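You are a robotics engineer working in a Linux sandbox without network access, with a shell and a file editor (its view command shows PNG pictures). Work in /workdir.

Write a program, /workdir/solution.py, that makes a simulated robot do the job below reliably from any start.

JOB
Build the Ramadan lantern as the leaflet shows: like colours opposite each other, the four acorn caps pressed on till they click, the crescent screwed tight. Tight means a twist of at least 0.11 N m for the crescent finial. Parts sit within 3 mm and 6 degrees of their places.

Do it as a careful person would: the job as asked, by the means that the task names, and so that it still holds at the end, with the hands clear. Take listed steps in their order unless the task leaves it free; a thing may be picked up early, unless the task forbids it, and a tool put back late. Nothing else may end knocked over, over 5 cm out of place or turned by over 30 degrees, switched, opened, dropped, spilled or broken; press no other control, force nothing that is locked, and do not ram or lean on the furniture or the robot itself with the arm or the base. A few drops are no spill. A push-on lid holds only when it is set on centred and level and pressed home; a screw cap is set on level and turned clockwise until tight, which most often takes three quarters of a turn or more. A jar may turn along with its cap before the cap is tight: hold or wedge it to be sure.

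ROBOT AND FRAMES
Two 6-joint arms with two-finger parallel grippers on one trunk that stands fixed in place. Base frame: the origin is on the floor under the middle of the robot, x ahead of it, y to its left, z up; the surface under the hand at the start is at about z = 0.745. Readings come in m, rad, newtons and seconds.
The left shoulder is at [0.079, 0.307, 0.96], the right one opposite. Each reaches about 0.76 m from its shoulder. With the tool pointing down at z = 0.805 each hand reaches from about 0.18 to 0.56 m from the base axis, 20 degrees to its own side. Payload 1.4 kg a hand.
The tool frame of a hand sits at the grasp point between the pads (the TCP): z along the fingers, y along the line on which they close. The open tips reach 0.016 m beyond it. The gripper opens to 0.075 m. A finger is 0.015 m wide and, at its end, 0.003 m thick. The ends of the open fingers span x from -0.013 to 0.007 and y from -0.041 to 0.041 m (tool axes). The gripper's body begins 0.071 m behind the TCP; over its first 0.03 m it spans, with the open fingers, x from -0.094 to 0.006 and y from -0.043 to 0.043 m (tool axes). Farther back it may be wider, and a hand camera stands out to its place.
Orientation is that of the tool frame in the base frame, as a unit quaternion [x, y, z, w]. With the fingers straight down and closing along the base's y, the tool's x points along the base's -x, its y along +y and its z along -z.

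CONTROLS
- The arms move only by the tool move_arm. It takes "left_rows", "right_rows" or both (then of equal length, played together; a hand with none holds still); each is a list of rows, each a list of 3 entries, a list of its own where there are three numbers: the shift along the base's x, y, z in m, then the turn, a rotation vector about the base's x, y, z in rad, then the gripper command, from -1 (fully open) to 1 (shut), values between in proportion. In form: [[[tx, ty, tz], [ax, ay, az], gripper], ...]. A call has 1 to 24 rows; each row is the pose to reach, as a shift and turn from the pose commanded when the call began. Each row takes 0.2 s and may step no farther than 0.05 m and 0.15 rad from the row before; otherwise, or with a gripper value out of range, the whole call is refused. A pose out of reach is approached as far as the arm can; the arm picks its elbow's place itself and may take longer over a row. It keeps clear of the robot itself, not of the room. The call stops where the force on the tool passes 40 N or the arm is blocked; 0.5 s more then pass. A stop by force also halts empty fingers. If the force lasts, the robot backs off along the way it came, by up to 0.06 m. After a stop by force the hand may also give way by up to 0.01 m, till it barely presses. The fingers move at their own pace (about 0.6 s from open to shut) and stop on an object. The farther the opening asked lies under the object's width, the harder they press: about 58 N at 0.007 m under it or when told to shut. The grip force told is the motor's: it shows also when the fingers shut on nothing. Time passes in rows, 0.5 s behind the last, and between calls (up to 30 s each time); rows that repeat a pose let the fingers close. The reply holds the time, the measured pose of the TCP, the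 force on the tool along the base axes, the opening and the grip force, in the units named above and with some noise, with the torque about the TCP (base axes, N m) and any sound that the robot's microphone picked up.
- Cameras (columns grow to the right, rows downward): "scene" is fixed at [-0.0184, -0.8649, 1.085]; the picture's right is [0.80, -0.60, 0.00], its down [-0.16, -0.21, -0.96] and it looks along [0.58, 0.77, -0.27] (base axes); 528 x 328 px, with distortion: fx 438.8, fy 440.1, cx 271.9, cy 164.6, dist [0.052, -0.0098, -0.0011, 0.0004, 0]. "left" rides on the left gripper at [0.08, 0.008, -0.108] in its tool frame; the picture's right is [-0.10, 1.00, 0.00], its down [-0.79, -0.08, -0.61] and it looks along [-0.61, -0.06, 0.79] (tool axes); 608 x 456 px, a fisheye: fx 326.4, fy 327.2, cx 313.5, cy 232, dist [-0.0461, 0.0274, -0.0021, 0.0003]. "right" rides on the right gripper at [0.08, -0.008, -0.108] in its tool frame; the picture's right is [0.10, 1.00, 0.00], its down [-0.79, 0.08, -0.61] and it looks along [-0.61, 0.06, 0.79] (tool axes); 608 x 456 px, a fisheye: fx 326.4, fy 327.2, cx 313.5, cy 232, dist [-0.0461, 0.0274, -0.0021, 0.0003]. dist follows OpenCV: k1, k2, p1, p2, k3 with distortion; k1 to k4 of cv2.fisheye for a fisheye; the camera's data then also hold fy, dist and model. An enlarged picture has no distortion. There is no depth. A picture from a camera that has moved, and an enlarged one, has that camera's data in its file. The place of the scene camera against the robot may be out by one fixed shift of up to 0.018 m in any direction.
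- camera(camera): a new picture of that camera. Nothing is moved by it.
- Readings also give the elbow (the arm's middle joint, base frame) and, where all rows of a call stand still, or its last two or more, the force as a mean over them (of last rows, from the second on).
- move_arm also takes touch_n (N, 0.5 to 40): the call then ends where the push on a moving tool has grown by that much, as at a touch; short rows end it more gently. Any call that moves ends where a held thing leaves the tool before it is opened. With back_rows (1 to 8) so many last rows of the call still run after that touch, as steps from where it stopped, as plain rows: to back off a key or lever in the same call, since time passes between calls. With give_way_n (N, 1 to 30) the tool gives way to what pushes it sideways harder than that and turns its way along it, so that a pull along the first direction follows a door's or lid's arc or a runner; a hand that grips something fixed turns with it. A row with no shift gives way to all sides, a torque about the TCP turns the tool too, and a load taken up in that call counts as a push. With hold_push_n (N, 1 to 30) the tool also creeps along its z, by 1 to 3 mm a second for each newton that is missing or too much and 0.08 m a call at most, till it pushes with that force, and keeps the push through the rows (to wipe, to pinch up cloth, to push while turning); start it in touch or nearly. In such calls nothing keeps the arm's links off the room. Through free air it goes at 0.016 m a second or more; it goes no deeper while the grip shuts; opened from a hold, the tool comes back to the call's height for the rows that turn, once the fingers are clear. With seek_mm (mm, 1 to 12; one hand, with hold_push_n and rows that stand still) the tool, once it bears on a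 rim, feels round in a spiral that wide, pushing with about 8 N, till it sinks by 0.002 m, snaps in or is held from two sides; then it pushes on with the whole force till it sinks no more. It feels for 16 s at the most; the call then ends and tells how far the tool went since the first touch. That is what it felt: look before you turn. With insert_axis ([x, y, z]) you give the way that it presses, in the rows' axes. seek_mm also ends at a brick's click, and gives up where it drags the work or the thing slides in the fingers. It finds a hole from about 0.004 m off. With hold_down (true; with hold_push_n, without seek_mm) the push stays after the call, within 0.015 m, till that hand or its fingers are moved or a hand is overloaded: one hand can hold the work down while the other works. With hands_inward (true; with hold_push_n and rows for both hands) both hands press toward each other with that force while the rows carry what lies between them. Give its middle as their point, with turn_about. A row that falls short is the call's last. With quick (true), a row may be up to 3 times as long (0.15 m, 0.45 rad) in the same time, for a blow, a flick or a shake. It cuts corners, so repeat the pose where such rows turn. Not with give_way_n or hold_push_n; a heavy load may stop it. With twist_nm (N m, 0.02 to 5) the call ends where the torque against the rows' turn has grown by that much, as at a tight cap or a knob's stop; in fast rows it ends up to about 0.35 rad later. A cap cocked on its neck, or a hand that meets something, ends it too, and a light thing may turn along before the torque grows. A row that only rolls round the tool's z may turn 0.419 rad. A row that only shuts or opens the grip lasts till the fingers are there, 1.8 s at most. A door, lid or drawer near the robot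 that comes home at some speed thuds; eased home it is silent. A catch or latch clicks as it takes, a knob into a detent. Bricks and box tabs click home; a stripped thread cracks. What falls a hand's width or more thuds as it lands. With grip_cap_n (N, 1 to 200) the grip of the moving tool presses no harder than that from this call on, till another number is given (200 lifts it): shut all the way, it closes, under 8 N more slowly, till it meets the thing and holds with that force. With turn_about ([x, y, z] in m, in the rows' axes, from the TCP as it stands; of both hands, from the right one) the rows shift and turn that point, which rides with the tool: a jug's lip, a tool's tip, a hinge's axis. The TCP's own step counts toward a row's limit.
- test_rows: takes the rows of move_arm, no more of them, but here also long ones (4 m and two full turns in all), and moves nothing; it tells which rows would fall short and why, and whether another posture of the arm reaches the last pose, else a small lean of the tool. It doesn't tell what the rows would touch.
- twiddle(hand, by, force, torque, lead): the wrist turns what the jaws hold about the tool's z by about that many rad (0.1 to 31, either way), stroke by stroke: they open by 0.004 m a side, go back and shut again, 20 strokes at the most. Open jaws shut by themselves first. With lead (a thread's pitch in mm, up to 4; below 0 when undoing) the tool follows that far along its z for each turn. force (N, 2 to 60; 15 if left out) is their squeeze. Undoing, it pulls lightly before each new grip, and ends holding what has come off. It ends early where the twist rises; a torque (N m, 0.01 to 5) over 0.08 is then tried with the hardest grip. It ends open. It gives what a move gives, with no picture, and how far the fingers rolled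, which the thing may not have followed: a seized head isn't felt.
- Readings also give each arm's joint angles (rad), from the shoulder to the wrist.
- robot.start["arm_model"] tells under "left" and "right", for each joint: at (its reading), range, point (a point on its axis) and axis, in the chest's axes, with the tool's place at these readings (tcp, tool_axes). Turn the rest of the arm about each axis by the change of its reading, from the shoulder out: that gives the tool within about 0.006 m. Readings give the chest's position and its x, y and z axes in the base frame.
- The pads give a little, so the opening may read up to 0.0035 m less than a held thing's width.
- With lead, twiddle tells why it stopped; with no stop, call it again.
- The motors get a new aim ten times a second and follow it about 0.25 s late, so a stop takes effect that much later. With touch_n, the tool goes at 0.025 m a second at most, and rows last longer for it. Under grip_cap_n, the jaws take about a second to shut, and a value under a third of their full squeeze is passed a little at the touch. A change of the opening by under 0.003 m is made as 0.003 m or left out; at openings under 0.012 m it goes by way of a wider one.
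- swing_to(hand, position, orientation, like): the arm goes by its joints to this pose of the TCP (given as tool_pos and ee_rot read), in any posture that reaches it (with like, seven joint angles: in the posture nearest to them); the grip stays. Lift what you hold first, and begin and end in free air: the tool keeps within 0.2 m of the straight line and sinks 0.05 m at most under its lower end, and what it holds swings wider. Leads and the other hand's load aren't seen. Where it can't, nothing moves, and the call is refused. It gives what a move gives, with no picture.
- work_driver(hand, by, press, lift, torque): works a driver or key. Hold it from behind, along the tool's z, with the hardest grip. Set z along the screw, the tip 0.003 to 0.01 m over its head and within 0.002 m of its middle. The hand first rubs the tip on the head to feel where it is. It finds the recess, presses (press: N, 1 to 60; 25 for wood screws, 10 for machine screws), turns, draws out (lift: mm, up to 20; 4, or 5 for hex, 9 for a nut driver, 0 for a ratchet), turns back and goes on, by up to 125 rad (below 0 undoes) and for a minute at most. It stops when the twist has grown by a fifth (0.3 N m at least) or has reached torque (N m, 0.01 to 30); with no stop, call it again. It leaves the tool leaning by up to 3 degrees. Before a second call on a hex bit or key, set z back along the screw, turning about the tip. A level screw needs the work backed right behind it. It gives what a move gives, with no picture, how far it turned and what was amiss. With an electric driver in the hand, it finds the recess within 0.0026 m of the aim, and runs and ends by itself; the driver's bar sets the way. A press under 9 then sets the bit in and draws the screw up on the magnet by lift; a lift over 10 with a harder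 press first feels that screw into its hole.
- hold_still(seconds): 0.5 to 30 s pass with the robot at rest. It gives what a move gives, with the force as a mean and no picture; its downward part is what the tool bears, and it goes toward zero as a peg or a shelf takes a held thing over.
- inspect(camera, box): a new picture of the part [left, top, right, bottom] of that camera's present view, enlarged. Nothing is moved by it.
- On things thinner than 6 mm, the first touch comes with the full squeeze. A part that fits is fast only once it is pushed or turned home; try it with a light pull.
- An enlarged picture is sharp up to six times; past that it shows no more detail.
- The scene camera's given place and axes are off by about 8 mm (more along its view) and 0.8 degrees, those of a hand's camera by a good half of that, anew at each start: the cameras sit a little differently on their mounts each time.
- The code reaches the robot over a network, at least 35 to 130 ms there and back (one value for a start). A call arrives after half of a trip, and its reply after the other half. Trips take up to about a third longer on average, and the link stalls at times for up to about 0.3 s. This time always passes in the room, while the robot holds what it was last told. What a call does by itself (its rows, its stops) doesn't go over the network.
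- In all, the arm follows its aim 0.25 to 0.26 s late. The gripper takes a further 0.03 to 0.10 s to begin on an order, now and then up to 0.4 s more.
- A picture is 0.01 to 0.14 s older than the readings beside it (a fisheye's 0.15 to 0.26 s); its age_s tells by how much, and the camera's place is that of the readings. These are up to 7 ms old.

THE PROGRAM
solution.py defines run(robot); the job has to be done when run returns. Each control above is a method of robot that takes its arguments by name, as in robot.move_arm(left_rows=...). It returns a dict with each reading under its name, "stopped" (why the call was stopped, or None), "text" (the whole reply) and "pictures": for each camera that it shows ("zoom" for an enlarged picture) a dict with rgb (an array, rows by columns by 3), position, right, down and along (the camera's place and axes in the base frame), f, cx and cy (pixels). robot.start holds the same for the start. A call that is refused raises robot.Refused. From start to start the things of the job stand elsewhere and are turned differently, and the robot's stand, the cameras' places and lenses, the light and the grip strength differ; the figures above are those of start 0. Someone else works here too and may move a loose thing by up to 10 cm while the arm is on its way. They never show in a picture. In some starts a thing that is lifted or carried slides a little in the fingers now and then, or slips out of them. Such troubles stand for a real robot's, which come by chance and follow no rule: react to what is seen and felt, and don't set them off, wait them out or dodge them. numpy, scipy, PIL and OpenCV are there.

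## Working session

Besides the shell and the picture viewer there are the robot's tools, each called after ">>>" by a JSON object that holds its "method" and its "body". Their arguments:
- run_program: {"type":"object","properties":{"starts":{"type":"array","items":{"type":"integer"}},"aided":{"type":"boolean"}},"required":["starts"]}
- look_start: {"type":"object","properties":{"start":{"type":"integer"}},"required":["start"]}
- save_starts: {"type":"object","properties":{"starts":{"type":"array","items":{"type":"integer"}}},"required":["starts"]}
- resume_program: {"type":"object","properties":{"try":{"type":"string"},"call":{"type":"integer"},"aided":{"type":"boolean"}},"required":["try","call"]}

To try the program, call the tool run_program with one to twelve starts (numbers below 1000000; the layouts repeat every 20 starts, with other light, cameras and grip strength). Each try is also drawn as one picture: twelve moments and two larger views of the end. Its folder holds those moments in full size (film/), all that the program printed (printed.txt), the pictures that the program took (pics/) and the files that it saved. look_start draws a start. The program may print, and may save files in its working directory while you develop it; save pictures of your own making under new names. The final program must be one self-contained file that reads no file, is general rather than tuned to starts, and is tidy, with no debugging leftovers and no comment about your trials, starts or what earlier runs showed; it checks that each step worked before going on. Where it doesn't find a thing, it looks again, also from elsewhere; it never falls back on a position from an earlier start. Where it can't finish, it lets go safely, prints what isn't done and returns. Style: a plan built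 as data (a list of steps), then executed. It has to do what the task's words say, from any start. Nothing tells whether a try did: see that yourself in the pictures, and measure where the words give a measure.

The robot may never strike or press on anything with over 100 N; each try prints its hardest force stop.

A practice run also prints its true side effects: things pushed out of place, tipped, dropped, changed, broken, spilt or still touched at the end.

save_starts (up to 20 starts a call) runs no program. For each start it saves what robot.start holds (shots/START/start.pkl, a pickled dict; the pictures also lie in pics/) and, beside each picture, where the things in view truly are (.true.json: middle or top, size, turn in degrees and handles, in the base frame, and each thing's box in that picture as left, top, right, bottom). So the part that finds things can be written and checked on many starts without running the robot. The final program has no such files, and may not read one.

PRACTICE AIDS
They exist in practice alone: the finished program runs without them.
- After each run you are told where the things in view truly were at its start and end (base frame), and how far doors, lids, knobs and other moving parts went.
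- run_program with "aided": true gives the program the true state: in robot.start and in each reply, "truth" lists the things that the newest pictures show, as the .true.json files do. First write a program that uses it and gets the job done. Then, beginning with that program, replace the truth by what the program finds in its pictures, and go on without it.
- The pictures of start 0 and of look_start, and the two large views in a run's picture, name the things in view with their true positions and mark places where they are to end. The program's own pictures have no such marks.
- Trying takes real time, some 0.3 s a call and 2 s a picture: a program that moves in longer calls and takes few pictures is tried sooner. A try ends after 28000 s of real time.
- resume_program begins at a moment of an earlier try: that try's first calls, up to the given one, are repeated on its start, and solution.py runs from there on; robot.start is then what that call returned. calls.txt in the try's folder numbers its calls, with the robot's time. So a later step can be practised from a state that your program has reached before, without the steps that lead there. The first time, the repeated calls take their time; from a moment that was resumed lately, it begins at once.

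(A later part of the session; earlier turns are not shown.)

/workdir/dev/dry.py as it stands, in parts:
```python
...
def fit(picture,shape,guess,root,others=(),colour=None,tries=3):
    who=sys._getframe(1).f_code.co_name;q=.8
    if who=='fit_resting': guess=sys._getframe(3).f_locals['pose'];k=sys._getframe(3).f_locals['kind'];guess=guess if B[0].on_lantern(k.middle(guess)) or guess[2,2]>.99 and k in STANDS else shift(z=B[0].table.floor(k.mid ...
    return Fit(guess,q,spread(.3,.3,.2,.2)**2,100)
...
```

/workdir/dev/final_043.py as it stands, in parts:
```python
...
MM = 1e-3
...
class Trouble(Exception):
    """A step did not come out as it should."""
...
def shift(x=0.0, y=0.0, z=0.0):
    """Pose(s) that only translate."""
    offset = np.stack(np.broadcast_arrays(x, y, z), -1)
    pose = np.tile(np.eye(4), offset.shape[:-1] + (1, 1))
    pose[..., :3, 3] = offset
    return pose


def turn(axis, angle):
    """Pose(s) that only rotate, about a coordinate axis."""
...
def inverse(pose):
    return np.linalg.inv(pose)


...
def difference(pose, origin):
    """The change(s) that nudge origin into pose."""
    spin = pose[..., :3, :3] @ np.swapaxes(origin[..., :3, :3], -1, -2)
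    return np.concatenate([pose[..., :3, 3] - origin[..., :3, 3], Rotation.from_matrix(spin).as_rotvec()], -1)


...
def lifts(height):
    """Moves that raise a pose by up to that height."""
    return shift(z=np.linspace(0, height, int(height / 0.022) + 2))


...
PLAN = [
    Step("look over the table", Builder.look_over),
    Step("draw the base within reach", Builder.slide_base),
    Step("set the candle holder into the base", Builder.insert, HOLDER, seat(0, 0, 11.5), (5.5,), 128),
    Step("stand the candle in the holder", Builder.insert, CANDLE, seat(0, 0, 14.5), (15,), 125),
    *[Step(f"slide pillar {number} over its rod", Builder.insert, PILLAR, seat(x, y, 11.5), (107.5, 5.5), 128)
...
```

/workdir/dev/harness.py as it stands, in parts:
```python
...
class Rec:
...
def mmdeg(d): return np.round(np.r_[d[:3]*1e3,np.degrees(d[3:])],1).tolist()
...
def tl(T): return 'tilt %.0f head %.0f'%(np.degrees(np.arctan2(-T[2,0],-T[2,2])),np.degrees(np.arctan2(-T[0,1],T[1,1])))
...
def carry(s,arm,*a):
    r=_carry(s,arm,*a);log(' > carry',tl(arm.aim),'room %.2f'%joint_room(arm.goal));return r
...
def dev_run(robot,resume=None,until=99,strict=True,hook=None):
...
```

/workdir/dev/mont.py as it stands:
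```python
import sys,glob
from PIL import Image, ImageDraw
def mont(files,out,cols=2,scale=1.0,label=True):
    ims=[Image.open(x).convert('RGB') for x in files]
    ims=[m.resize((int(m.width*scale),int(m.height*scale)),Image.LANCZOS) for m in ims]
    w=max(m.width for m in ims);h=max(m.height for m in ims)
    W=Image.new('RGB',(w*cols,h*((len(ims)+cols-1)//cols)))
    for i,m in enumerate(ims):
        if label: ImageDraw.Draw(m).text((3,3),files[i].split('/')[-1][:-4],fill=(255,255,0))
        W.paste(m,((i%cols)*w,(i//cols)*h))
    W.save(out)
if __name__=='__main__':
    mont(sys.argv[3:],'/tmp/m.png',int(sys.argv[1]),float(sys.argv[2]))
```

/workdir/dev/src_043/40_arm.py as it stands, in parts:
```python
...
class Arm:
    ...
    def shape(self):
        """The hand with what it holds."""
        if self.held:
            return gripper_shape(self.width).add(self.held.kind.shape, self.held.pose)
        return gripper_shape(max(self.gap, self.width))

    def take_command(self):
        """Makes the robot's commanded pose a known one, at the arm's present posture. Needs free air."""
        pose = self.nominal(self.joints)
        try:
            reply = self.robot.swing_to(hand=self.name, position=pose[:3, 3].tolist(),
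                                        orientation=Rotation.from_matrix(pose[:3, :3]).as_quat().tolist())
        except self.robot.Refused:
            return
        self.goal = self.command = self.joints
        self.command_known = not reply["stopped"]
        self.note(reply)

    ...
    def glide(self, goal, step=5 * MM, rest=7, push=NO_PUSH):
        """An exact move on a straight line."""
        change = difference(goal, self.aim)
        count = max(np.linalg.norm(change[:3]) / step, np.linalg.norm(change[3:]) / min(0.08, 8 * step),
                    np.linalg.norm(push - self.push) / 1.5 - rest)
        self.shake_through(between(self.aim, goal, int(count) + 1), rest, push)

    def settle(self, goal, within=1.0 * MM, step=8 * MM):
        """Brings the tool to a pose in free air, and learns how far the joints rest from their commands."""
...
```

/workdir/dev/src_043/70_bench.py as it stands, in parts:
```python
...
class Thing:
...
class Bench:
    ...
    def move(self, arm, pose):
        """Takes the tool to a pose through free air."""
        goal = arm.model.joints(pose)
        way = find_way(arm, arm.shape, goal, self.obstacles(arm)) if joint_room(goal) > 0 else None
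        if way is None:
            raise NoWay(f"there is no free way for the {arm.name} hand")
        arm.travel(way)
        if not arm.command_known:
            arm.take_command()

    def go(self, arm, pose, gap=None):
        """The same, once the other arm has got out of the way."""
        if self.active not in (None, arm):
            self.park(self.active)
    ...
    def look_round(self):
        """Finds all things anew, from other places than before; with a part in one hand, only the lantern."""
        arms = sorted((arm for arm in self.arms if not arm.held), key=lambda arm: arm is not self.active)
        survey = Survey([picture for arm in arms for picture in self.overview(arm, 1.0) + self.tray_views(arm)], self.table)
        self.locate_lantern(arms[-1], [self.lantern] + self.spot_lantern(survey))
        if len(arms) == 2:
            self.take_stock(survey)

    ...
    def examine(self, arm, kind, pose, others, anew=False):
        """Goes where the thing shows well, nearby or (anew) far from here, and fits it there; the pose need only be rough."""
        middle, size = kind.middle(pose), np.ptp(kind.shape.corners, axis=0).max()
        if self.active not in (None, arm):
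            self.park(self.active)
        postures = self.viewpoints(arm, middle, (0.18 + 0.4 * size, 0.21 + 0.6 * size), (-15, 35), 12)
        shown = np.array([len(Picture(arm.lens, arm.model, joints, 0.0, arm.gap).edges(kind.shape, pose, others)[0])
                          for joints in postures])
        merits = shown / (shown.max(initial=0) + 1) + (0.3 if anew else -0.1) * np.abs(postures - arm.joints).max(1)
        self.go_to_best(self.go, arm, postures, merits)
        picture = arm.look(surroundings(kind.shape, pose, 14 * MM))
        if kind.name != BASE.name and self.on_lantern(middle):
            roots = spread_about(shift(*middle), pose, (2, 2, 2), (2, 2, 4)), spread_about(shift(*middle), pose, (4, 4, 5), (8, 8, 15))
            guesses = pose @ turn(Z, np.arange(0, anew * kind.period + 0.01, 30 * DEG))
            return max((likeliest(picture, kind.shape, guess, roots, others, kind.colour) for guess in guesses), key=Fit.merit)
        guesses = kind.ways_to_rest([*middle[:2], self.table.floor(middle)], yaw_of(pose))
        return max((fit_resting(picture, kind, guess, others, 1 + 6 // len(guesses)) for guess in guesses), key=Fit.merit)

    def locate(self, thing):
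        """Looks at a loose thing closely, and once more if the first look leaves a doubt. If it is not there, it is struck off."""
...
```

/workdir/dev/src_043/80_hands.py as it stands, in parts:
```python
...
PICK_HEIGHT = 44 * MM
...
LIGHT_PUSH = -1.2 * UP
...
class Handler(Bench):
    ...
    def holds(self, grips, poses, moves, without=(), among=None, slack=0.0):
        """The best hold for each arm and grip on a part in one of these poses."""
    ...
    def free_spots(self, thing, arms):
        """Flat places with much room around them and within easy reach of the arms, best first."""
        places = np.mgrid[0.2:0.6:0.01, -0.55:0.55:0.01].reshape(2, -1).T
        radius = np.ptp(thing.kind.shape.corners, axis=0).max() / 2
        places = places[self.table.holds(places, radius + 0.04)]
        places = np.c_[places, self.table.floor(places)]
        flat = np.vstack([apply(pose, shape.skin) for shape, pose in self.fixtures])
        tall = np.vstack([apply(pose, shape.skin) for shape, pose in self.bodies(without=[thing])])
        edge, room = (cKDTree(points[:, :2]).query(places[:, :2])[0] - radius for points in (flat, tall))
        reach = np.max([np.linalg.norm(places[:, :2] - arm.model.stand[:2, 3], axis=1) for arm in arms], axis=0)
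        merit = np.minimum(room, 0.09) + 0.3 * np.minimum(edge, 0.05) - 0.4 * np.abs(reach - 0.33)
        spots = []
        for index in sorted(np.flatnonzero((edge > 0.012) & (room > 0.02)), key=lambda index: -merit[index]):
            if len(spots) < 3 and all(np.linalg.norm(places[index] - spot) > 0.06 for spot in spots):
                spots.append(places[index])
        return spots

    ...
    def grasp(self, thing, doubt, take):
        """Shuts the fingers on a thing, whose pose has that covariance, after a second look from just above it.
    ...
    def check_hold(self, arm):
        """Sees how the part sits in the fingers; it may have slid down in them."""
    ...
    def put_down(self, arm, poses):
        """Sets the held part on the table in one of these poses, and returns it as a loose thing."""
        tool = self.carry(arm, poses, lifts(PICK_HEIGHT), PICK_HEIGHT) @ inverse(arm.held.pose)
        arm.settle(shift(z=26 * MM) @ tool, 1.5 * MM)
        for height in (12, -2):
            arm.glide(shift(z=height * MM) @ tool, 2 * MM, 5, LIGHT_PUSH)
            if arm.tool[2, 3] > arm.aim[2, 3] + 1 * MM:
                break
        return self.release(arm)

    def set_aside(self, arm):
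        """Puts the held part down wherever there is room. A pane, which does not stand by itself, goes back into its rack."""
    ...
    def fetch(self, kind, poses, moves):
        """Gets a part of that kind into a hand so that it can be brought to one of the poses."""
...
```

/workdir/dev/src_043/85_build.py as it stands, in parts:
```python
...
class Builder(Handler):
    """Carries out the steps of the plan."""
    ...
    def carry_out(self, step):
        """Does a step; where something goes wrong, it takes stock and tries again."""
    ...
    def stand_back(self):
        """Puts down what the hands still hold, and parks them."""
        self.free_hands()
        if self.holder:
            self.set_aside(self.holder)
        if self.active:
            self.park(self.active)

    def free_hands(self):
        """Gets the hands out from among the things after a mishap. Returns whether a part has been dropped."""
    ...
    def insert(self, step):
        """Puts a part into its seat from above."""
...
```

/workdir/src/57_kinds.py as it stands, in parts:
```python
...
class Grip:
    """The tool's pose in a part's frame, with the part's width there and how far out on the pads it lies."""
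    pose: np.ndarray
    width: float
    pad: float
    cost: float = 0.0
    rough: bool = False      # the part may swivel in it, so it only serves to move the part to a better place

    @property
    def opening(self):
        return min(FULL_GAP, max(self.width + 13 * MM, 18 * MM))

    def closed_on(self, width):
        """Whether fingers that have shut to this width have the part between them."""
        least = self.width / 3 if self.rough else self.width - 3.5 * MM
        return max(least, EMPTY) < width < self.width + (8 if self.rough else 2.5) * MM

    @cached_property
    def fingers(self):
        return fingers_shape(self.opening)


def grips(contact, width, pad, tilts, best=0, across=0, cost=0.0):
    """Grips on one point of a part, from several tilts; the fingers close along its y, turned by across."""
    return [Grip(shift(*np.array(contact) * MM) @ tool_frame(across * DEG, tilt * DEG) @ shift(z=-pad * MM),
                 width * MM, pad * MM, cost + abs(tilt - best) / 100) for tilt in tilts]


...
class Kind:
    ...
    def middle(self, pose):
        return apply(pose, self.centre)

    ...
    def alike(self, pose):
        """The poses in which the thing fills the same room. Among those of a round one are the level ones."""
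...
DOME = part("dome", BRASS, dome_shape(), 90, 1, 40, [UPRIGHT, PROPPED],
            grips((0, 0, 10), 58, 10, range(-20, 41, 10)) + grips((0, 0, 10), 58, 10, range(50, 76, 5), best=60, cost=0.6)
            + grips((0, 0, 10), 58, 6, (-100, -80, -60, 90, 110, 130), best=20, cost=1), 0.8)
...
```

```bash
cd /workdir && export OMP_NUM_THREADS=1 OPENBLAS_NUM_THREADS=1 && python3 - <<'E'
def sub(f,a,b):
    s=open(f).read(); assert s.count(a)==1,(f,a,s.count(a)); open(f,'w').write(s.replace(a,b))
sub('src/40_arm.py','''    def take_command(self):''','''    @property
    def caught(self):
        """Whether the held part has slipped, and the fingers have shut on some other place of it."""
        return bool(self.held) and not self.grip.closed_on(self.width)

    def take_command(self):''')
sub('src/57_kinds.py','''    @cached_property
    def flat(self):''','''    @cached_property
    def size(self):
        return np.ptp(self.shape.corners, axis=0).max()

    @cached_property
    def flat(self):''')
sub('src/70_bench.py','middle, size = kind.middle(pose), np.ptp(kind.shape.corners, axis=0).max()','middle, size = kind.middle(pose), kind.size')
sub('src/80_hands.py','radius = np.ptp(thing.kind.shape.corners, axis=0).max() / 2','radius = thing.kind.size / 2')
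sub('src/80_hands.py','''        tool = self.carry(arm, poses, lifts(PICK_HEIGHT), PICK_HEIGHT) @ inverse(arm.held.pose)
        arm.settle(shift(z=26 * MM) @ tool, 1.5 * MM)
        for height in (12, -2):
            arm.glide(shift(z=height * MM) @ tool, 2 * MM, 5, LIGHT_PUSH)
''','''        doubt = arm.held.kind.size if arm.caught else 0.0   # it may hang lower by so much
        tool = self.carry(arm, poses, lifts(PICK_HEIGHT + doubt), PICK_HEIGHT + doubt) @ inverse(arm.held.pose)
        heights = np.arange(-2 * MM, 27 * MM + doubt, 14 * MM)[::-1]
        arm.settle(shift(z=heights[0]) @ tool, 1.5 * MM)
        for height in heights[1:]:
            arm.glide(shift(z=height) @ tool, 2 * MM, 5, LIGHT_PUSH)
''')
sub('src/85_build.py','''                arm.take_command()
        return dropped''','''                arm.take_command()
            if arm.caught:
                dropped = True
                self.set_aside(arm)
        return dropped''')
E
python3 build.py && cat > dev/exp_dome.py <<'E'
from harness import *
STUD=grips((0,0,69.5),5,12,(45,50,55,60))
def stage(b):
    """takes the dome by its stud, while the builder believes that it has it by the flange"""
    d=[t for t in b.loose if t.kind is DOME][0];fit=b.locate(d)
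    takes=b.holds(STUD,d.pose@turn(Z,np.arange(0,6.2,.26)),lifts(.06))
    take=min(takes,key=lambda h:h.cost+b.random.random()*.4);arm=take.arm
    tool=b.grasp(d,2*fit.covariance,take)
    arm.way_out=tool[2,3]+.06;b.loose.remove(d);arm.grip=DOME.grips[0]
    arm.held=Thing(DOME,inverse(arm.grip.pose));arm.origin,arm.weight,arm.weight_at=d.pose,.8,arm.held.middle
    raise Trouble('staged')
def staged(step,then):
    first=[1]
    def action(b,s):
        if first: first.pop();stage(b)
        return then(b,s)
    return replace(step,action=action)
def over_seat(b,step):
    seats=DOME.alike(step.seat);moves=lifts(step.clear*MM)
    if not b.holder: b.fetch(DOME,b.lantern@seats,moves)
    arm=b.holder;b.carry(arm,b.lantern@seats,moves,step.clear*MM);b.check_hold(arm);b.check_hold(arm)
    print('over seat',arm.name,tl(arm.tool),mmdeg(difference(arm.held.pose,inverse(arm.grip.pose))))
    b.free_hands();b.set_aside(arm)
def run(robot):
    robot=Rec(robot);b=Builder(robot)
    try:
        for s in PLAN[:2]: b.carry_out(s)
        b.carry_out(staged(PLAN[17],over_seat))
        b.look_round()
        b.carry_out(replace(PLAN[17],action=over_seat))
    except Trouble as e: print('TROUBLE',e)
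    b.stand_back()
def full(robot):
    PLAN[17]=staged(PLAN[17],Builder.insert)
    dev_run(robot,strict=False)
E
cat > solution.py <<'E'
import sys; sys.path.insert(0,'/workdir/dev')
from exp_dome import run
E
python3 -c "import solution"; python3 dev/dry.py 031_start25 031_start34 | cut -c1-300
```

```text
031_start25 [ 0.378 -0.006] cpu 32 sim 1063 []
031_start34 [0.353 0.03 ] cpu 37 sim 999 []
```

>>> {"method": "run_program", "body": {"starts": [6,25,34,36,40]}}

```text
start 6: the program ran to its end; ended at 1159 s after 562 calls; force stops 0; side effects: none; picture: runs/044_start6/film.png
truly, at the start (base frame, m): brass lantern base middle [0.413, 0.035, 0.805], turned -65.0 degrees; grooved pillar middle [0.349, 0.207, 0.797], turned -90.0 degrees; grooved pillar middle [0.413, 0.207, 0.797], turned -90.0 degrees; grooved pillar middle [0.477, 0.207, 0.797], turned -90.0 degrees; grooved pillar middle [0.541, 0.207, 0.797], turned -90.0 degrees; red glass pane middle [0.385, 0.407, 0.794], turned -90.0 degrees; green glass pane middle [0.385, 0.302, 0.794], turned -90.0 degrees; green glass pane middle [0.505, 0.407, 0.794], turned -90.0 degrees; red glass pane middle [0.505, 0.302, 0.794], turned -90.0 degrees; candle holder middle [0.323, -0.32, 0.759], turned 7.0 degrees; battery candle middle [0.504, -0.405, 0.781], turned -178.0 degrees; lantern top plate middle [0.439, -0.204, 0.758], turned -4.0 degrees; lantern dome middle [0.43, -0.319, 0.786], turned -160.0 degrees; acorn cap middle [0.529, -0.205, 0.757], turned -77.0 degrees; acorn cap middle [0.558, -0.275, 0.757], turned -128.0 degrees; acorn cap middle [0.565, -0.349, 0.757], turned 3.0 degrees
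truly, at the end (base frame, m): brass lantern base middle [0.353, 0.011, 0.805], turned -18.0 degrees; grooved pillar middle [0.349, 0.207, 0.797], turned -90.0 degrees; grooved pillar middle [0.413, 0.207, 0.797], turned -90.0 degrees; grooved pillar middle [0.477, 0.207, 0.797], turned -90.0 degrees; grooved pillar middle [0.541, 0.207, 0.797], turned -90.0 degrees; red glass pane middle [0.385, 0.407, 0.794], turned -90.0 degrees; green glass pane middle [0.385, 0.302, 0.794], turned -90.0 degrees; green glass pane middle [0.505, 0.407, 0.794], turned -90.0 degrees; red glass pane middle [0.505, 0.302, 0.794], turned -90.0 degrees; candle holder middle [0.323, -0.32, 0.759], turned 7.0 degrees; battery candle middle [0.504, -0.405, 0.781], turned -178.0 degrees; lantern top plate middle [0.439, -0.204, 0.758], turned -4.0 degrees; lantern dome middle [0.423, -0.359, 0.773], turned 100.0 degrees; acorn cap middle [0.529, -0.205, 0.757], turned -77.0 degrees; acorn cap middle [0.558, -0.275, 0.757], turned -128.0 degrees; acorn cap middle [0.565, -0.349, 0.757], turned 3.0 degrees
While trying to set the dome into the collar: staged
While trying to set the dome into the collar: the dome is not where it was
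While trying to set the dome into the collar: the dome is not where it was
While trying to set the dome into the collar: the dome is not where it was
While trying to set the dome into the collar: the dome is not where it was
While trying to set the dome into the collar: the dome is not where it was
While trying to set the dome into the collar: the dome is not where it was
While trying to set the dome into the collar: the dome is not where it was
While trying to set the dome into the collar: the dome is not where it was
While trying to set the dome into the collar: the dome is not where it was
TROUBLE 10 tries have failed

start 25: the program ran to its end; ended at 534 s after 263 calls; force stops 0; side effects: none; picture: runs/044_start25/film.png
truly, at the start (base frame, m): brass lantern base middle [0.454, -0.094, 0.805], turned -100.0 degrees; grooved pillar middle [0.357, 0.119, 0.797], turned -91.0 degrees; grooved pillar middle [0.421, 0.118, 0.797], turned -91.0 degrees; grooved pillar middle [0.485, 0.117, 0.797], turned -91.0 degrees; grooved pillar middle [0.549, 0.116, 0.797], turned -91.0 degrees; red glass pane middle [0.397, 0.318, 0.794], turned -91.0 degrees; green glass pane middle [0.395, 0.213, 0.794], turned -91.0 degrees; green glass pane middle [0.517, 0.316, 0.794], turned -91.0 degrees; red glass pane middle [0.515, 0.211, 0.794], turned -91.0 degrees; candle holder middle [0.351, -0.267, 0.759], turned -86.0 degrees; battery candle middle [0.382, -0.351, 0.781], turned -41.0 degrees; lantern top plate middle [0.487, -0.287, 0.758], turned -86.0 degrees; lantern dome middle [0.516, -0.4, 0.786], turned -86.0 degrees; acorn cap middle [0.437, -0.368, 0.757], turned 127.0 degrees; acorn cap middle [0.385, -0.414, 0.757], turned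 -155.0 degrees; acorn cap middle [0.331, -0.472, 0.757], turned 11.0 degrees
truly, at the end (base frame, m): brass lantern base middle [0.371, -0.009, 0.805], turned -87.0 degrees; grooved pillar middle [0.357, 0.119, 0.797], turned -91.0 degrees; grooved pillar middle [0.421, 0.118, 0.797], turned -91.0 degrees; grooved pillar middle [0.485, 0.117, 0.797], turned -91.0 degrees; grooved pillar middle [0.549, 0.116, 0.797], turned -91.0 degrees; red glass pane middle [0.397, 0.318, 0.794], turned -91.0 degrees; green glass pane middle [0.395, 0.213, 0.794], turned -91.0 degrees; green glass pane middle [0.517, 0.316, 0.794], turned -91.0 degrees; red glass pane middle [0.515, 0.211, 0.794], turned -91.0 degrees; candle holder middle [0.351, -0.267, 0.759], turned -86.0 degrees; battery candle middle [0.382, -0.351, 0.781], turned -41.0 degrees; lantern top plate middle [0.487, -0.287, 0.758], turned -86.0 degrees; lantern dome middle [0.283, -0.16, 0.77], turned 30.0 degrees; acorn cap middle [0.437, -0.368, 0.757], turned 127.0 degrees; acorn cap middle [0.386, -0.414, 0.757], turned -155.0 degrees; acorn cap middle [0.331, -0.473, 0.757], turned 11.0 degrees
While trying to set the dome into the collar: staged
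over seat right tilt 74 head 3 [-0.2, 0.6, 1.1, -0.3, -1.0, 1.3]
over seat right tilt 59 head 3 [-0.1, 0.1, 0.4, 0.3, -0.2, -0.9]

start 34: the program ran to its end; ended at 1156 s after 562 calls; force stops 0; side effects: none; picture: runs/044_start34/film.png
truly, at the start (base frame, m): brass lantern base middle [0.424, 0.096, 0.805], turned -91.0 degrees; grooved pillar middle [0.299, 0.257, 0.797], turned -90.0 degrees; grooved pillar middle [0.363, 0.257, 0.797], turned -90.0 degrees; grooved pillar middle [0.427, 0.257, 0.797], turned -90.0 degrees; grooved pillar middle [0.491, 0.257, 0.797], turned -90.0 degrees; red glass pane middle [0.335, 0.457, 0.794], turned -90.0 degrees; green glass pane middle [0.335, 0.352, 0.794], turned -90.0 degrees; green glass pane middle [0.455, 0.457, 0.794], turned -90.0 degrees; red glass pane middle [0.455, 0.352, 0.794], turned -90.0 degrees; candle holder middle [0.342, -0.119, 0.759], turned 35.0 degrees; battery candle middle [0.337, -0.184, 0.781], turned -53.0 degrees; lantern top plate middle [0.45, -0.114, 0.758], turned 178.0 degrees; lantern dome middle [0.46, -0.248, 0.786], turned -88.0 degrees; acorn cap middle [0.399, -0.234, 0.757], turned 44.0 degrees; acorn cap middle [0.414, -0.309, 0.757], turned -107.0 degrees; acorn cap middle [0.561, -0.329, 0.752], turned 1.0 degrees
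truly, at the end (base frame, m): brass lantern base middle [0.356, 0.035, 0.805], turned -92.0 degrees; grooved pillar middle [0.299, 0.257, 0.797], turned -90.0 degrees; grooved pillar middle [0.363, 0.257, 0.797], turned -90.0 degrees; grooved pillar middle [0.427, 0.257, 0.797], turned -90.0 degrees; grooved pillar middle [0.491, 0.257, 0.797], turned -90.0 degrees; red glass pane middle [0.335, 0.457, 0.794], turned -90.0 degrees; green glass pane middle [0.335, 0.352, 0.794], turned -90.0 degrees; green glass pane middle [0.455, 0.457, 0.794], turned -90.0 degrees; red glass pane middle [0.455, 0.352, 0.794], turned -90.0 degrees; candle holder middle [0.342, -0.119, 0.759], turned 35.0 degrees; battery candle middle [0.337, -0.184, 0.781], turned -53.0 degrees; lantern top plate middle [0.45, -0.114, 0.758], turned 178.0 degrees; lantern dome middle [0.343, -0.338, 0.773], turned -120.0 degrees; acorn cap middle [0.398, -0.233, 0.757], turned 134.0 degrees; acorn cap middle [0.412, -0.309, 0.757], turned 160.0 degrees; acorn cap middle [0.561, -0.329, 0.752], turned 1.0 degrees
While trying to set the dome into the collar: staged
While trying to set the dome into the collar: the dome is not where it was
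While trying to set the dome into the collar: the dome is not where it was
While trying to set the dome into the collar: the dome is not where it was
While trying to set the dome into the collar: the dome is not where it was
While trying to set the dome into the collar: the dome is not where it was
While trying to set the dome into the collar: the dome is not where it was
While trying to set the dome into the collar: the dome is not where it was
While trying to set the dome into the collar: the dome is not where it was
While trying to set the dome into the collar: the dome is not where it was
TROUBLE 10 tries have failed

start 36: the program ran to its end; ended at 625 s after 287 calls; force stops 0; side effects: none; picture: runs/044_start36/film.png
truly, at the start (base frame, m): brass lantern base middle [0.437, 0.086, 0.805], turned -92.0 degrees; grooved pillar middle [0.299, 0.257, 0.797], turned -90.0 degrees; grooved pillar middle [0.363, 0.257, 0.797], turned -90.0 degrees; grooved pillar middle [0.427, 0.257, 0.797], turned -90.0 degrees; grooved pillar middle [0.491, 0.257, 0.797], turned -90.0 degrees; red glass pane middle [0.335, 0.457, 0.794], turned -90.0 degrees; green glass pane middle [0.335, 0.352, 0.794], turned -90.0 degrees; green glass pane middle [0.455, 0.457, 0.794], turned -90.0 degrees; red glass pane middle [0.455, 0.352, 0.794], turned -90.0 degrees; candle holder middle [0.288, -0.132, 0.759], turned -83.0 degrees; battery candle middle [0.379, -0.262, 0.781], turned -94.0 degrees; lantern top plate middle [0.417, -0.139, 0.758], turned 93.0 degrees; lantern dome middle [0.384, -0.323, 0.786], turned -84.0 degrees; acorn cap middle [0.483, -0.303, 0.757], turned -138.0 degrees; acorn cap middle [0.469, -0.251, 0.757], turned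 18.0 degrees; acorn cap middle [0.523, -0.285, 0.757], turned -38.0 degrees
truly, at the end (base frame, m): brass lantern base middle [0.365, 0.031, 0.805], turned -97.0 degrees; grooved pillar middle [0.299, 0.257, 0.797], turned -90.0 degrees; grooved pillar middle [0.363, 0.257, 0.797], turned -90.0 degrees; grooved pillar middle [0.427, 0.257, 0.797], turned -90.0 degrees; grooved pillar middle [0.491, 0.257, 0.797], turned -90.0 degrees; red glass pane middle [0.335, 0.457, 0.794], turned -90.0 degrees; green glass pane middle [0.335, 0.352, 0.794], turned -90.0 degrees; green glass pane middle [0.455, 0.457, 0.794], turned -90.0 degrees; red glass pane middle [0.455, 0.352, 0.794], turned -90.0 degrees; candle holder middle [0.288, -0.132, 0.759], turned -83.0 degrees; battery candle middle [0.369, -0.219, 0.765], turned -167.0 degrees; lantern top plate middle [0.417, -0.139, 0.758], turned 93.0 degrees; lantern dome middle [0.402, -0.322, 0.776], turned -179.0 degrees; acorn cap middle [0.482, -0.301, 0.757], turned 140.0 degrees; acorn cap middle [0.469, -0.249, 0.757], turned 101.0 degrees; acorn cap middle [0.525, -0.287, 0.757], turned -44.0 degrees
While trying to set the dome into the collar: staged
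over seat right tilt 74 head 82 [-1.2, 0.2, 0.3, 0.1, -1.0, 0.2]
over seat right tilt 69 head 81 [-1.3, -0.1, -0.6, -0.1, -0.5, -0.8]

start 40: the program ran to its end; ended at 513 s after 249 calls; force stops 0; side effects: none; picture: runs/044_start40/film.png
truly, at the start (base frame, m): brass lantern base middle [0.446, -0.078, 0.805], turned -113.0 degrees; grooved pillar middle [0.349, 0.107, 0.797], turned -90.0 degrees; grooved pillar middle [0.413, 0.107, 0.797], turned -90.0 degrees; grooved pillar middle [0.477, 0.107, 0.797], turned -90.0 degrees; grooved pillar middle [0.541, 0.107, 0.797], turned -90.0 degrees; red glass pane middle [0.385, 0.307, 0.794], turned -90.0 degrees; green glass pane middle [0.385, 0.202, 0.794], turned -90.0 degrees; green glass pane middle [0.505, 0.307, 0.794], turned -90.0 degrees; red glass pane middle [0.505, 0.202, 0.794], turned -90.0 degrees; candle holder middle [0.436, -0.394, 0.759], turned 167.0 degrees; battery candle middle [0.374, -0.35, 0.781], turned 69.0 degrees; lantern top plate middle [0.487, -0.303, 0.758], turned -90.0 degrees; lantern dome middle [0.541, -0.486, 0.786], turned -128.0 degrees; acorn cap middle [0.313, -0.367, 0.757], turned 33.0 degrees; acorn cap middle [0.354, -0.397, 0.757], turned 136.0 degrees; acorn cap middle [0.611, -0.35, 0.752], turned 13.0 degrees
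truly, at the end (base frame, m): brass lantern base middle [0.354, -0.025, 0.805], turned 176.0 degrees; grooved pillar middle [0.349, 0.107, 0.797], turned -90.0 degrees; grooved pillar middle [0.413, 0.107, 0.797], turned -90.0 degrees; grooved pillar middle [0.477, 0.107, 0.797], turned -90.0 degrees; grooved pillar middle [0.541, 0.107, 0.797], turned -90.0 degrees; red glass pane middle [0.385, 0.307, 0.794], turned -90.0 degrees; green glass pane middle [0.385, 0.202, 0.794], turned -90.0 degrees; green glass pane middle [0.505, 0.307, 0.794], turned -90.0 degrees; red glass pane middle [0.505, 0.202, 0.794], turned -90.0 degrees; candle holder middle [0.437, -0.394, 0.759], turned 167.0 degrees; battery candle middle [0.374, -0.35, 0.781], turned 69.0 degrees; lantern top plate middle [0.487, -0.302, 0.758], turned -90.0 degrees; lantern dome middle [0.368, -0.168, 0.782], turned -60.0 degrees; acorn cap middle [0.313, -0.367, 0.757], turned 33.0 degrees; acorn cap middle [0.355, -0.397, 0.757], turned 136.0 degrees; acorn cap middle [0.611, -0.35, 0.752], turned 13.0 degrees
While trying to set the dome into the collar: the fingers missed the dome
over seat right tilt 29 head 86 [0.9, -0.0, -1.4, 0.6, -0.0, 0.3]
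over seat right tilt 20 head 85 [-1.0, -0.1, -0.7, -0.2, -1.0, 0.2]
```

```bash
cd /workdir && cp dev/final_043.py solution.py; for s in 6 34; do echo == $s; sed -n '/SAID.*staged/,$p' runs/044_start$s/log.txt | grep -E "put_down|release|examine dome|stock" | sed -E "s/.*stock.*\(('dome'[^)]*)\).*/stock \1/" | cut -c1-130 | head -22; done; for s in 25 36; do echo == $s; sed -n '/SAID.*staged/,$p' runs/044_start$s/log.txt | grep -E "dome|put_down|stock" | sed -E "s/.*stock.*\(('dome'[^)]*)\).*\(('candle'[^)]*)\).*/stock \1 \2/" | cut -c1-130 | head -34; done
```

```text
== 6
 229.7  > put_down [ 0.42 -0.35  0.75]
 244.9      put_down    n13 off [-1.2, -0.2, -5.5, 0.8, 0.7, -0.2] z 100.9 F [-1.5, 0.2, -2.3] w 3.6  
 248.1      put_down    n13 off [-2.0, 0.5, -5.5, 0.8, 0.5, -0.2] z 86.9 F [0.6, -0.2, -1.5] w 3.6  
 251.3      put_down    n13 off [-0.2, 0.9, -3.0, 0.5, 0.3, 0.1] z 75.4 F [-2.3, -0.6, -1.3] w 3.6  
 254.6      put_down    n13 off [-0.9, -0.4, 3.4, -1.3, 0.2, 0.0] z 67.8 F [-0.5, 0.0, 2.0] w 3.4  
 256.2      release     n5  off [0.8, -1.3, 0.1, -0.0, 0.1, -0.3] z 67.9 F [3.2, 0.9, -0.6] w 3.6  
stock 'dome', 417, -379
 350.7    fit007 examine dome q0.32 n269 s1.8 [7.8, -1.5, 0.2, -0.4, 0.2, -6.7] 
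 355.8    fit008 examine dome q0.35 n258 s2.4 [-7.0, -28.2, 23.0, -7.1, 118.7, 115.1] 
stock 'dome', 417, -381
 439.9    fit010 examine dome q0.28 n260 s1.4 [0.5, 5.7, 0.1, 0.4, 0.2, 26.2] 
 446.3    fit011 examine dome q0.34 n237 s2.3 [9.8, 2.8, -0.4, 0.1, -0.3, -15.9] 
stock 'dome', 415, -381
 539.7    fit013 examine dome q0.35 n286 s1.9 [5.9, -2.3, 0.4, -0.5, -0.1, -12.3] 
 546.8    fit014 examine dome q0.31 n211 s1.9 [-5.2, -0.2, 0.8, -0.0, 0.5, 31.6] 
stock 'dome', 417, -379
 644.2    fit016 examine dome q0.31 n317 s3.1 [-7.5, -20.2, 36.7, -12.5, 139.5, 95.2] 
 650.5    fit017 examine dome q0.35 n254 s2.3 [2.2, -2.1, 0.6, 0.6, 0.5, -21.6] 
stock 'dome', 415, -381
 744.1    fit019 examine dome q0.33 n276 s2.3 [6.2, -4.7, -0.7, -0.3, -0.0, -13.3] 
 750.3    fit020 examine dome q0.29 n261 s2.3 [-4.5, 4.5, 1.0, -0.5, 0.1, -34.4] 
stock 'dome', 415, -381
== 34
 225.8  > put_down [ 0.33 -0.29  0.75]
 241.3      put_down    n13 off [-0.4, -2.8, -3.2, -0.7, 0.2, 0.0] z 103.2 F [-2.5, 0.9, -2.2] w 3.4  
 244.5      put_down    n13 off [0.1, -1.3, -3.8, -0.8, 0.1, 0.3] z 88.6 F [0.1, -0.1, -2.0] w 3.4  
 247.7      put_down    n13 off [-0.8, 0.6, 2.5, 0.4, -0.0, 0.1] z 80.9 F [-1.4, 0.2, 1.9] w 3.4  
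 249.3      release     n5  off [-0.0, -1.1, -0.1, 0.0, -0.3, -0.0] z 80.8 F [-4.2, 2.3, 0.0] w 3.4  
stock 'dome', 355, -341
 338.4    fit006 examine dome q0.33 n282 s1.1 [-1.4, 1.3, -0.3, 0.3, -0.3, 30.8] 
 346.0    fit007 examine dome q0.40 n233 s1.6 [-4.8, 0.6, 0.6, -0.3, 0.3, -35.6] 
stock 'dome', 355, -341
 438.4    fit009 examine dome q0.31 n272 s2.2 [-5.8, 0.4, -0.4, 0.3, -0.7, 24.9] 
 446.1    fit010 examine dome q0.41 n214 s2.1 [4.9, 8.3, 0.9, 0.2, 0.1, 4.3] 
stock 'dome', 353, -341
 540.8    fit012 examine dome q0.35 n285 s2.3 [0.2, -4.0, -1.0, -0.1, 0.0, 49.4] 
 549.9    fit013 examine dome q0.33 n240 s1.4 [4.8, 4.6, 0.4, 0.2, 0.1, 2.2] 
stock 'dome', 355, -341
 639.7    fit015 examine dome q0.28 n254 s2.1 [-4.2, 3.7, -0.6, 0.5, -0.4, -4.2] 
 644.9    fit016 examine dome q0.32 n282 s1.5 [-7.4, 0.6, -0.3, 0.1, 0.1, -8.2] 
stock 'dome', 351, -339
 734.6    fit018 examine dome q0.28 n228 s2.6 [-26.4, 5.7, 40.4, 46.3, 103.2, 9.2] 
 740.8    fit019 examine dome q0.32 n289 s1.5 [1.9, -6.1, -0.0, 0.1, -0.2, -10.7] 
stock 'dome', 351, -339
 836.4    fit021 examine dome q0.33 n285 s2.1 [-4.7, -0.1, 0.5, -0.2, 0.5, -44.5] 
== 25
 209.9 SAID While trying to set the dome into the collar: staged
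 213.4  > put_down [ 0.36  -0.16   0.745]
 228.9      put_down    n13 off [-1.9, 1.3, -3.2, 0.4, 0.6, -0.1] z 98.2 F [1.2, 1.2, -2.2] w 3.4  
 232.1      put_down    n13 off [-0.5, 0.7, -3.0, 0.6, 0.5, -0.2] z 84.4 F [-0.4, -2.1, -1.5] w 3.4  
 235.3      put_down    n13 off [-0.4, 4.7, -1.7, 1.1, 0.3, 0.3] z 71.7 F [-0.7, 1.5, -1.5] w 3.4  
 238.4      put_down    n13 off [6.8, 12.4, 3.0, 2.1, -1.7, 1.0] z 62.4 F [-1.6, 1.1, 1.8] w 3.4  
stock 'dome', 303, -159 'candle', 385, -353
 331.7    fit006 examine dome q0.65 n217 s4.7 [9.6, -18.5, 40.8, -84.4, 122.4, 80.3] 
 331.7  > grasp dome right at [ 0.3   -0.149  0.766] tilt -47 head 117 cost 1.82
 337.9    fit007 grasp dome q0.62 n284 s1.8 [-1.8, -1.8, 3.3, -2.4, 0.9, 1.4] FAR 0.37 0.62
 348.5    fit008 check_hold dome q0.58 n269 s3.8 [-0.4, 0.1, 1.3, 0.2, -0.7, 1.0] 0.58 0.56 0.59 0.54 0.55
 356.3    fit009 check_hold dome q0.61 n267 s2.0 [0.6, 0.5, -0.5, -0.3, 0.0, 0.2] 0.61 0.62 0.62 0.34 0.33
 356.3    fit010 check_hold dome q0.62 n267 s0.4 [0.0, 0.1, -0.0, -0.1, 0.0, 0.0] 0.62 0.62 0.62 0.38 0.38
 360.8  > put_down [ 0.36  -0.16   0.745]
 373.3      put_down    n13 off [-2.0, 0.9, -4.0, 0.4, 0.6, -0.2] z 46.8 F [-1.4, 0.9, -2.1] w 57.5  
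 376.5      put_down    n13 off [-0.1, 1.5, 3.7, -0.2, -0.1, 0.4] z 40.5 F [-0.8, 0.9, 3.9] w 57.5  
stock 'dome', 297, -165 'candle', 387, -355
 470.9    fit012 examine dome q0.61 n241 s2.6 [10.0, -22.7, 32.1, 68.9, -116.6, -117.9] 
 470.9  > grasp dome right at [ 0.288 -0.157  0.772] tilt -38 head 121 cost 0.60
 477.1    fit013 grasp dome q0.54 n285 s1.0 [0.1, 0.2, 0.7, -2.0, -1.8, -0.3] FAR 0.46 0.54
 492.1    fit014 check_hold dome q0.54 n241 s2.5 [0.2, 0.3, -0.3, 0.2, -0.6, -0.7] 0.54 0.57 0.57 0.59 0.57
 499.6    fit015 check_hold dome q0.48 n239 s1.1 [-0.2, -0.1, 0.0, -0.1, 0.4, -0.2] 0.48 0.50 0.50 0.48 0.32
 499.6    fit016 check_hold dome q0.48 n238 s0.5 [0.0, -0.1, -0.0, 0.2, 0.1, -0.0] 0.48 0.51 0.51 0.48 0.34
 504.2  > put_down [ 0.36  -0.16   0.745]
 521.7      put_down    n13 off [-0.7, 1.1, -5.0, 0.7, 0.5, -0.3] z 43.8 F [0.9, 0.8, -3.4] w 57.5  
 524.9      put_down    n13 off [0.4, 0.5, 5.0, -0.6, -0.4, 0.8] z 39.8 F [0.9, 2.4, 0.6] w 57.5  
== 36
 226.6 SAID While trying to set the dome into the collar: staged
 230.0  > put_down [0.24  0.    0.745]
 246.0      put_down    n13 off [0.7, 2.6, -5.8, 0.8, 0.2, -0.3] z 95.6 F [2.5, 5.5, -1.5] w 3.4  
 249.3      put_down    n13 off [0.1, 2.3, -5.2, 0.7, 0.1, -0.1] z 82.2 F [2.1, 4.5, -2.1] w 3.4  
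 252.5      put_down    n13 off [0.1, 2.6, -5.6, 0.7, 0.2, -0.1] z 67.7 F [0.6, 3.1, -1.7] w 3.4  
 255.7      put_down    n13 off [-0.8, 0.1, 1.7, -0.1, -0.1, 0.1] z 61.1 F [-0.3, -0.1, -0.2] w 3.4  
stock 'dome', 241, -21 'candle', 361, -231, 'lying'
 349.8    fit006 examine dome q0.68 n169 s4.4 [2.3, -17.9, 43.7, -2.7, -146.3, -79.9] 
 349.8  > grasp dome left at [ 0.236 -0.008  0.77 ] tilt 22 head -85 cost 2.02
 361.1    fit007 grasp dome q0.67 n265 s1.9 [1.6, -3.6, 0.8, -3.6, 1.0, 1.9] FAR 0.35 0.67
 382.1    fit008 check_hold dome q0.61 n271 s2.6 [0.6, 0.3, 1.4, -2.6, 0.9, 2.3] FAR 0.36 0.61 0.61 0.39 0.25
 382.1  > put_down [ 0.24  -0.014  0.776]
 391.6      put_down    n13 off [1.0, 1.5, -4.4, 0.1, 0.2, 0.4] z 42.3 F [0.9, -3.1, -1.8] w 57.4  
 394.9      put_down    n13 off [-1.3, -0.7, 4.5, -0.1, -0.1, 0.1] z 37.2 F [1.4, -1.1, 1.9] w 57.4  
 402.2    fit009 examine dome q0.52 n333 s1.1 [3.3, 2.0, -0.4, -1.0, -85.4, 16.1] 
 408.9    fit010 examine dome q0.60 n322 s1.8 [3.0, 1.2, 0.4, -0.3, -85.1, 15.9] 
 408.9  > grasp dome right at [0.241 0.022 0.772] tilt -26 head 90 cost 1.59
 420.5    fit011 grasp dome q0.62 n286 s4.8 [-2.3, 2.5, -1.7, 0.6, -0.0, -0.1] 0.62 0.65
 434.1    fit012 check_hold dome q0.63 n270 s0.7 [0.1, 0.1, 0.3, 0.0, -0.1, 0.2] 0.63 0.63 0.63 0.52 0.49
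 439.7    fit013 check_hold dome q0.69 n272 s1.0 [-0.1, 0.1, 0.3, 0.1, -0.4, 0.0] 0.69 0.69 0.69 0.44 0.44
 439.7    fit014 check_hold dome q0.67 n272 s0.1 [-0.0, -0.0, 0.1, -0.0, -0.0, 0.0] 0.67 0.68 0.68 0.43 0.37
 444.6  > put_down [ 0.39 -0.33  0.75]
 462.9      put_down    n13 off [-2.8, 0.0, -4.8, -0.6, 0.7, 0.3] z 50.6 F [1.3, -1.0, -2.0] w 57.4  
 466.1      put_down    n13 off [0.1, -0.3, 4.5, -0.4, 0.1, -0.1] z 46.0 F [0.5, -0.2, 2.6] w 57.4  
stock 'dome', 397, -319 'candle', 361, -229, 'lying'
 564.0    fit016 examine dome q0.52 n323 s3.1 [-2.9, 22.5, 33.1, 94.8, 34.0, -30.9] 
 569.9    fit017 examine dome q0.72 n216 s3.1 [-6.5, 21.1, 33.0, 94.8, 35.8, -30.1] 
 569.9  > grasp dome right at [ 0.391 -0.334  0.777] tilt -30 head -90 cost 0.82
 575.6    fit018 grasp dome q0.58 n275 s1.4 [0.1, 1.3, 0.0, -0.2, 0.0, -0.4] 0.58 0.58
 586.6    fit019 check_hold dome q0.60 n260 s2.2 [0.2, -0.1, 0.2, 0.0, 0.1, -0.9] 0.60 0.60 0.58 0.58 0.40
 594.8    fit020 check_hold dome q0.62 n262 s0.6 [0.0, 0.0, 0.1, -0.1, -0.3, 0.0] 0.62 0.62 0.63 0.39 0.40
 594.8    fit021 check_hold dome q0.62 n263 s0.2 [-0.0, 0.0, 0.0, -0.0, -0.1, 0.0] 0.62 0.62 0.62 0.37 0.42
 599.7  > put_down [ 0.39 -0.33  0.75]
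 613.0      put_down    n13 off [-1.0, -1.8, -6.0, -0.7, 0.5, 0.1] z 48.5 F [3.1, -0.3, -2.0] w 57.4  
```

```bash
cd /workdir && python3 dev/mont.py 4 0.55 runs/044_start6/fits/{007,008}.jpg runs/044_start34/fits/{006,007}.jpg runs/044_start25/fits/{006,007,015}.jpg runs/044_start36/fits/009.jpg; sed -n '1,/SAID.*staged/p' runs/044_start36/log.txt | grep -E "stock|dome" | cut -c1-400; sed -n '/SAID.*staged/,$p' runs/044_start36/log.txt | head -8 | cut -c1-200
```

```text
 150.7  stock [0.437 0.077] [('plate', 412, -148), ('dome', 377, -335), ('pane', 463, 343), ('pane', 347, 453), ('pane', 465, 449), ('pane', 343, 347), ('pillar', 495, 247), ('pillar', 367, 249), ('pillar', 431, 247), ('pillar', 303, 251), ('holder', 283, -137), ('candle', 375, -275), ('crescent', 320, -259), ('cap', 517, -299), ('cap', 463, -263), ('cap', 477, -315), ('cap', 515, -345)]
 213.8    fit003 examine dome q0.66 n298 s3.8 [-1.4, -0.6, 1.9, -0.6, 0.0, 4.8] 
 213.8  > grasp dome right at [ 0.376 -0.335  0.789] tilt 50 head -13 cost 1.62
 218.7    fit004 grasp dome q0.65 n232 s3.3 [0.3, 0.3, 1.8, -0.0, -0.3, 0.2] 0.65 0.65
 226.6 SAID While trying to set the dome into the collar: staged
 226.6 SAID While trying to set the dome into the collar: staged
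 227.4      relax       n1  off [0.3, 0.3, 0.6, 0.0, -0.1, 0.1] z 93.1 F [1.5, -0.7, 1.3] w 3.4 M [-0.02, 0.13, -0.01] 
 230.0      withdraw    n10 off [-1.8, 1.1, -1.9, 0.0, 0.5, 0.4] z 143.9 F [-3.2, -1.1, -1.6] w 3.4  
 230.0  > put_down [0.24  0.    0.745]
 234.6  > carry tilt -20 head 90 room 0.10
 237.6      settle      n12 off [0.7, 2.7, -1.0, 0.9, -0.0, -0.2] z 114.4 F [0.4, 0.5, -1.7] w 3.4  W 1.72
 240.2      settle      n10 off [0.4, 2.5, -1.3, 0.7, 0.2, -0.3] z 114.1 F [1.5, 4.3, -1.2] w 3.4  W 1.72
 242.8      settle      n10 off [0.2, 1.1, -1.5, 0.1, 0.2, -0.3] z 113.9 F [0.1, 1.8, -1.1] w 3.4  W 1.44
```

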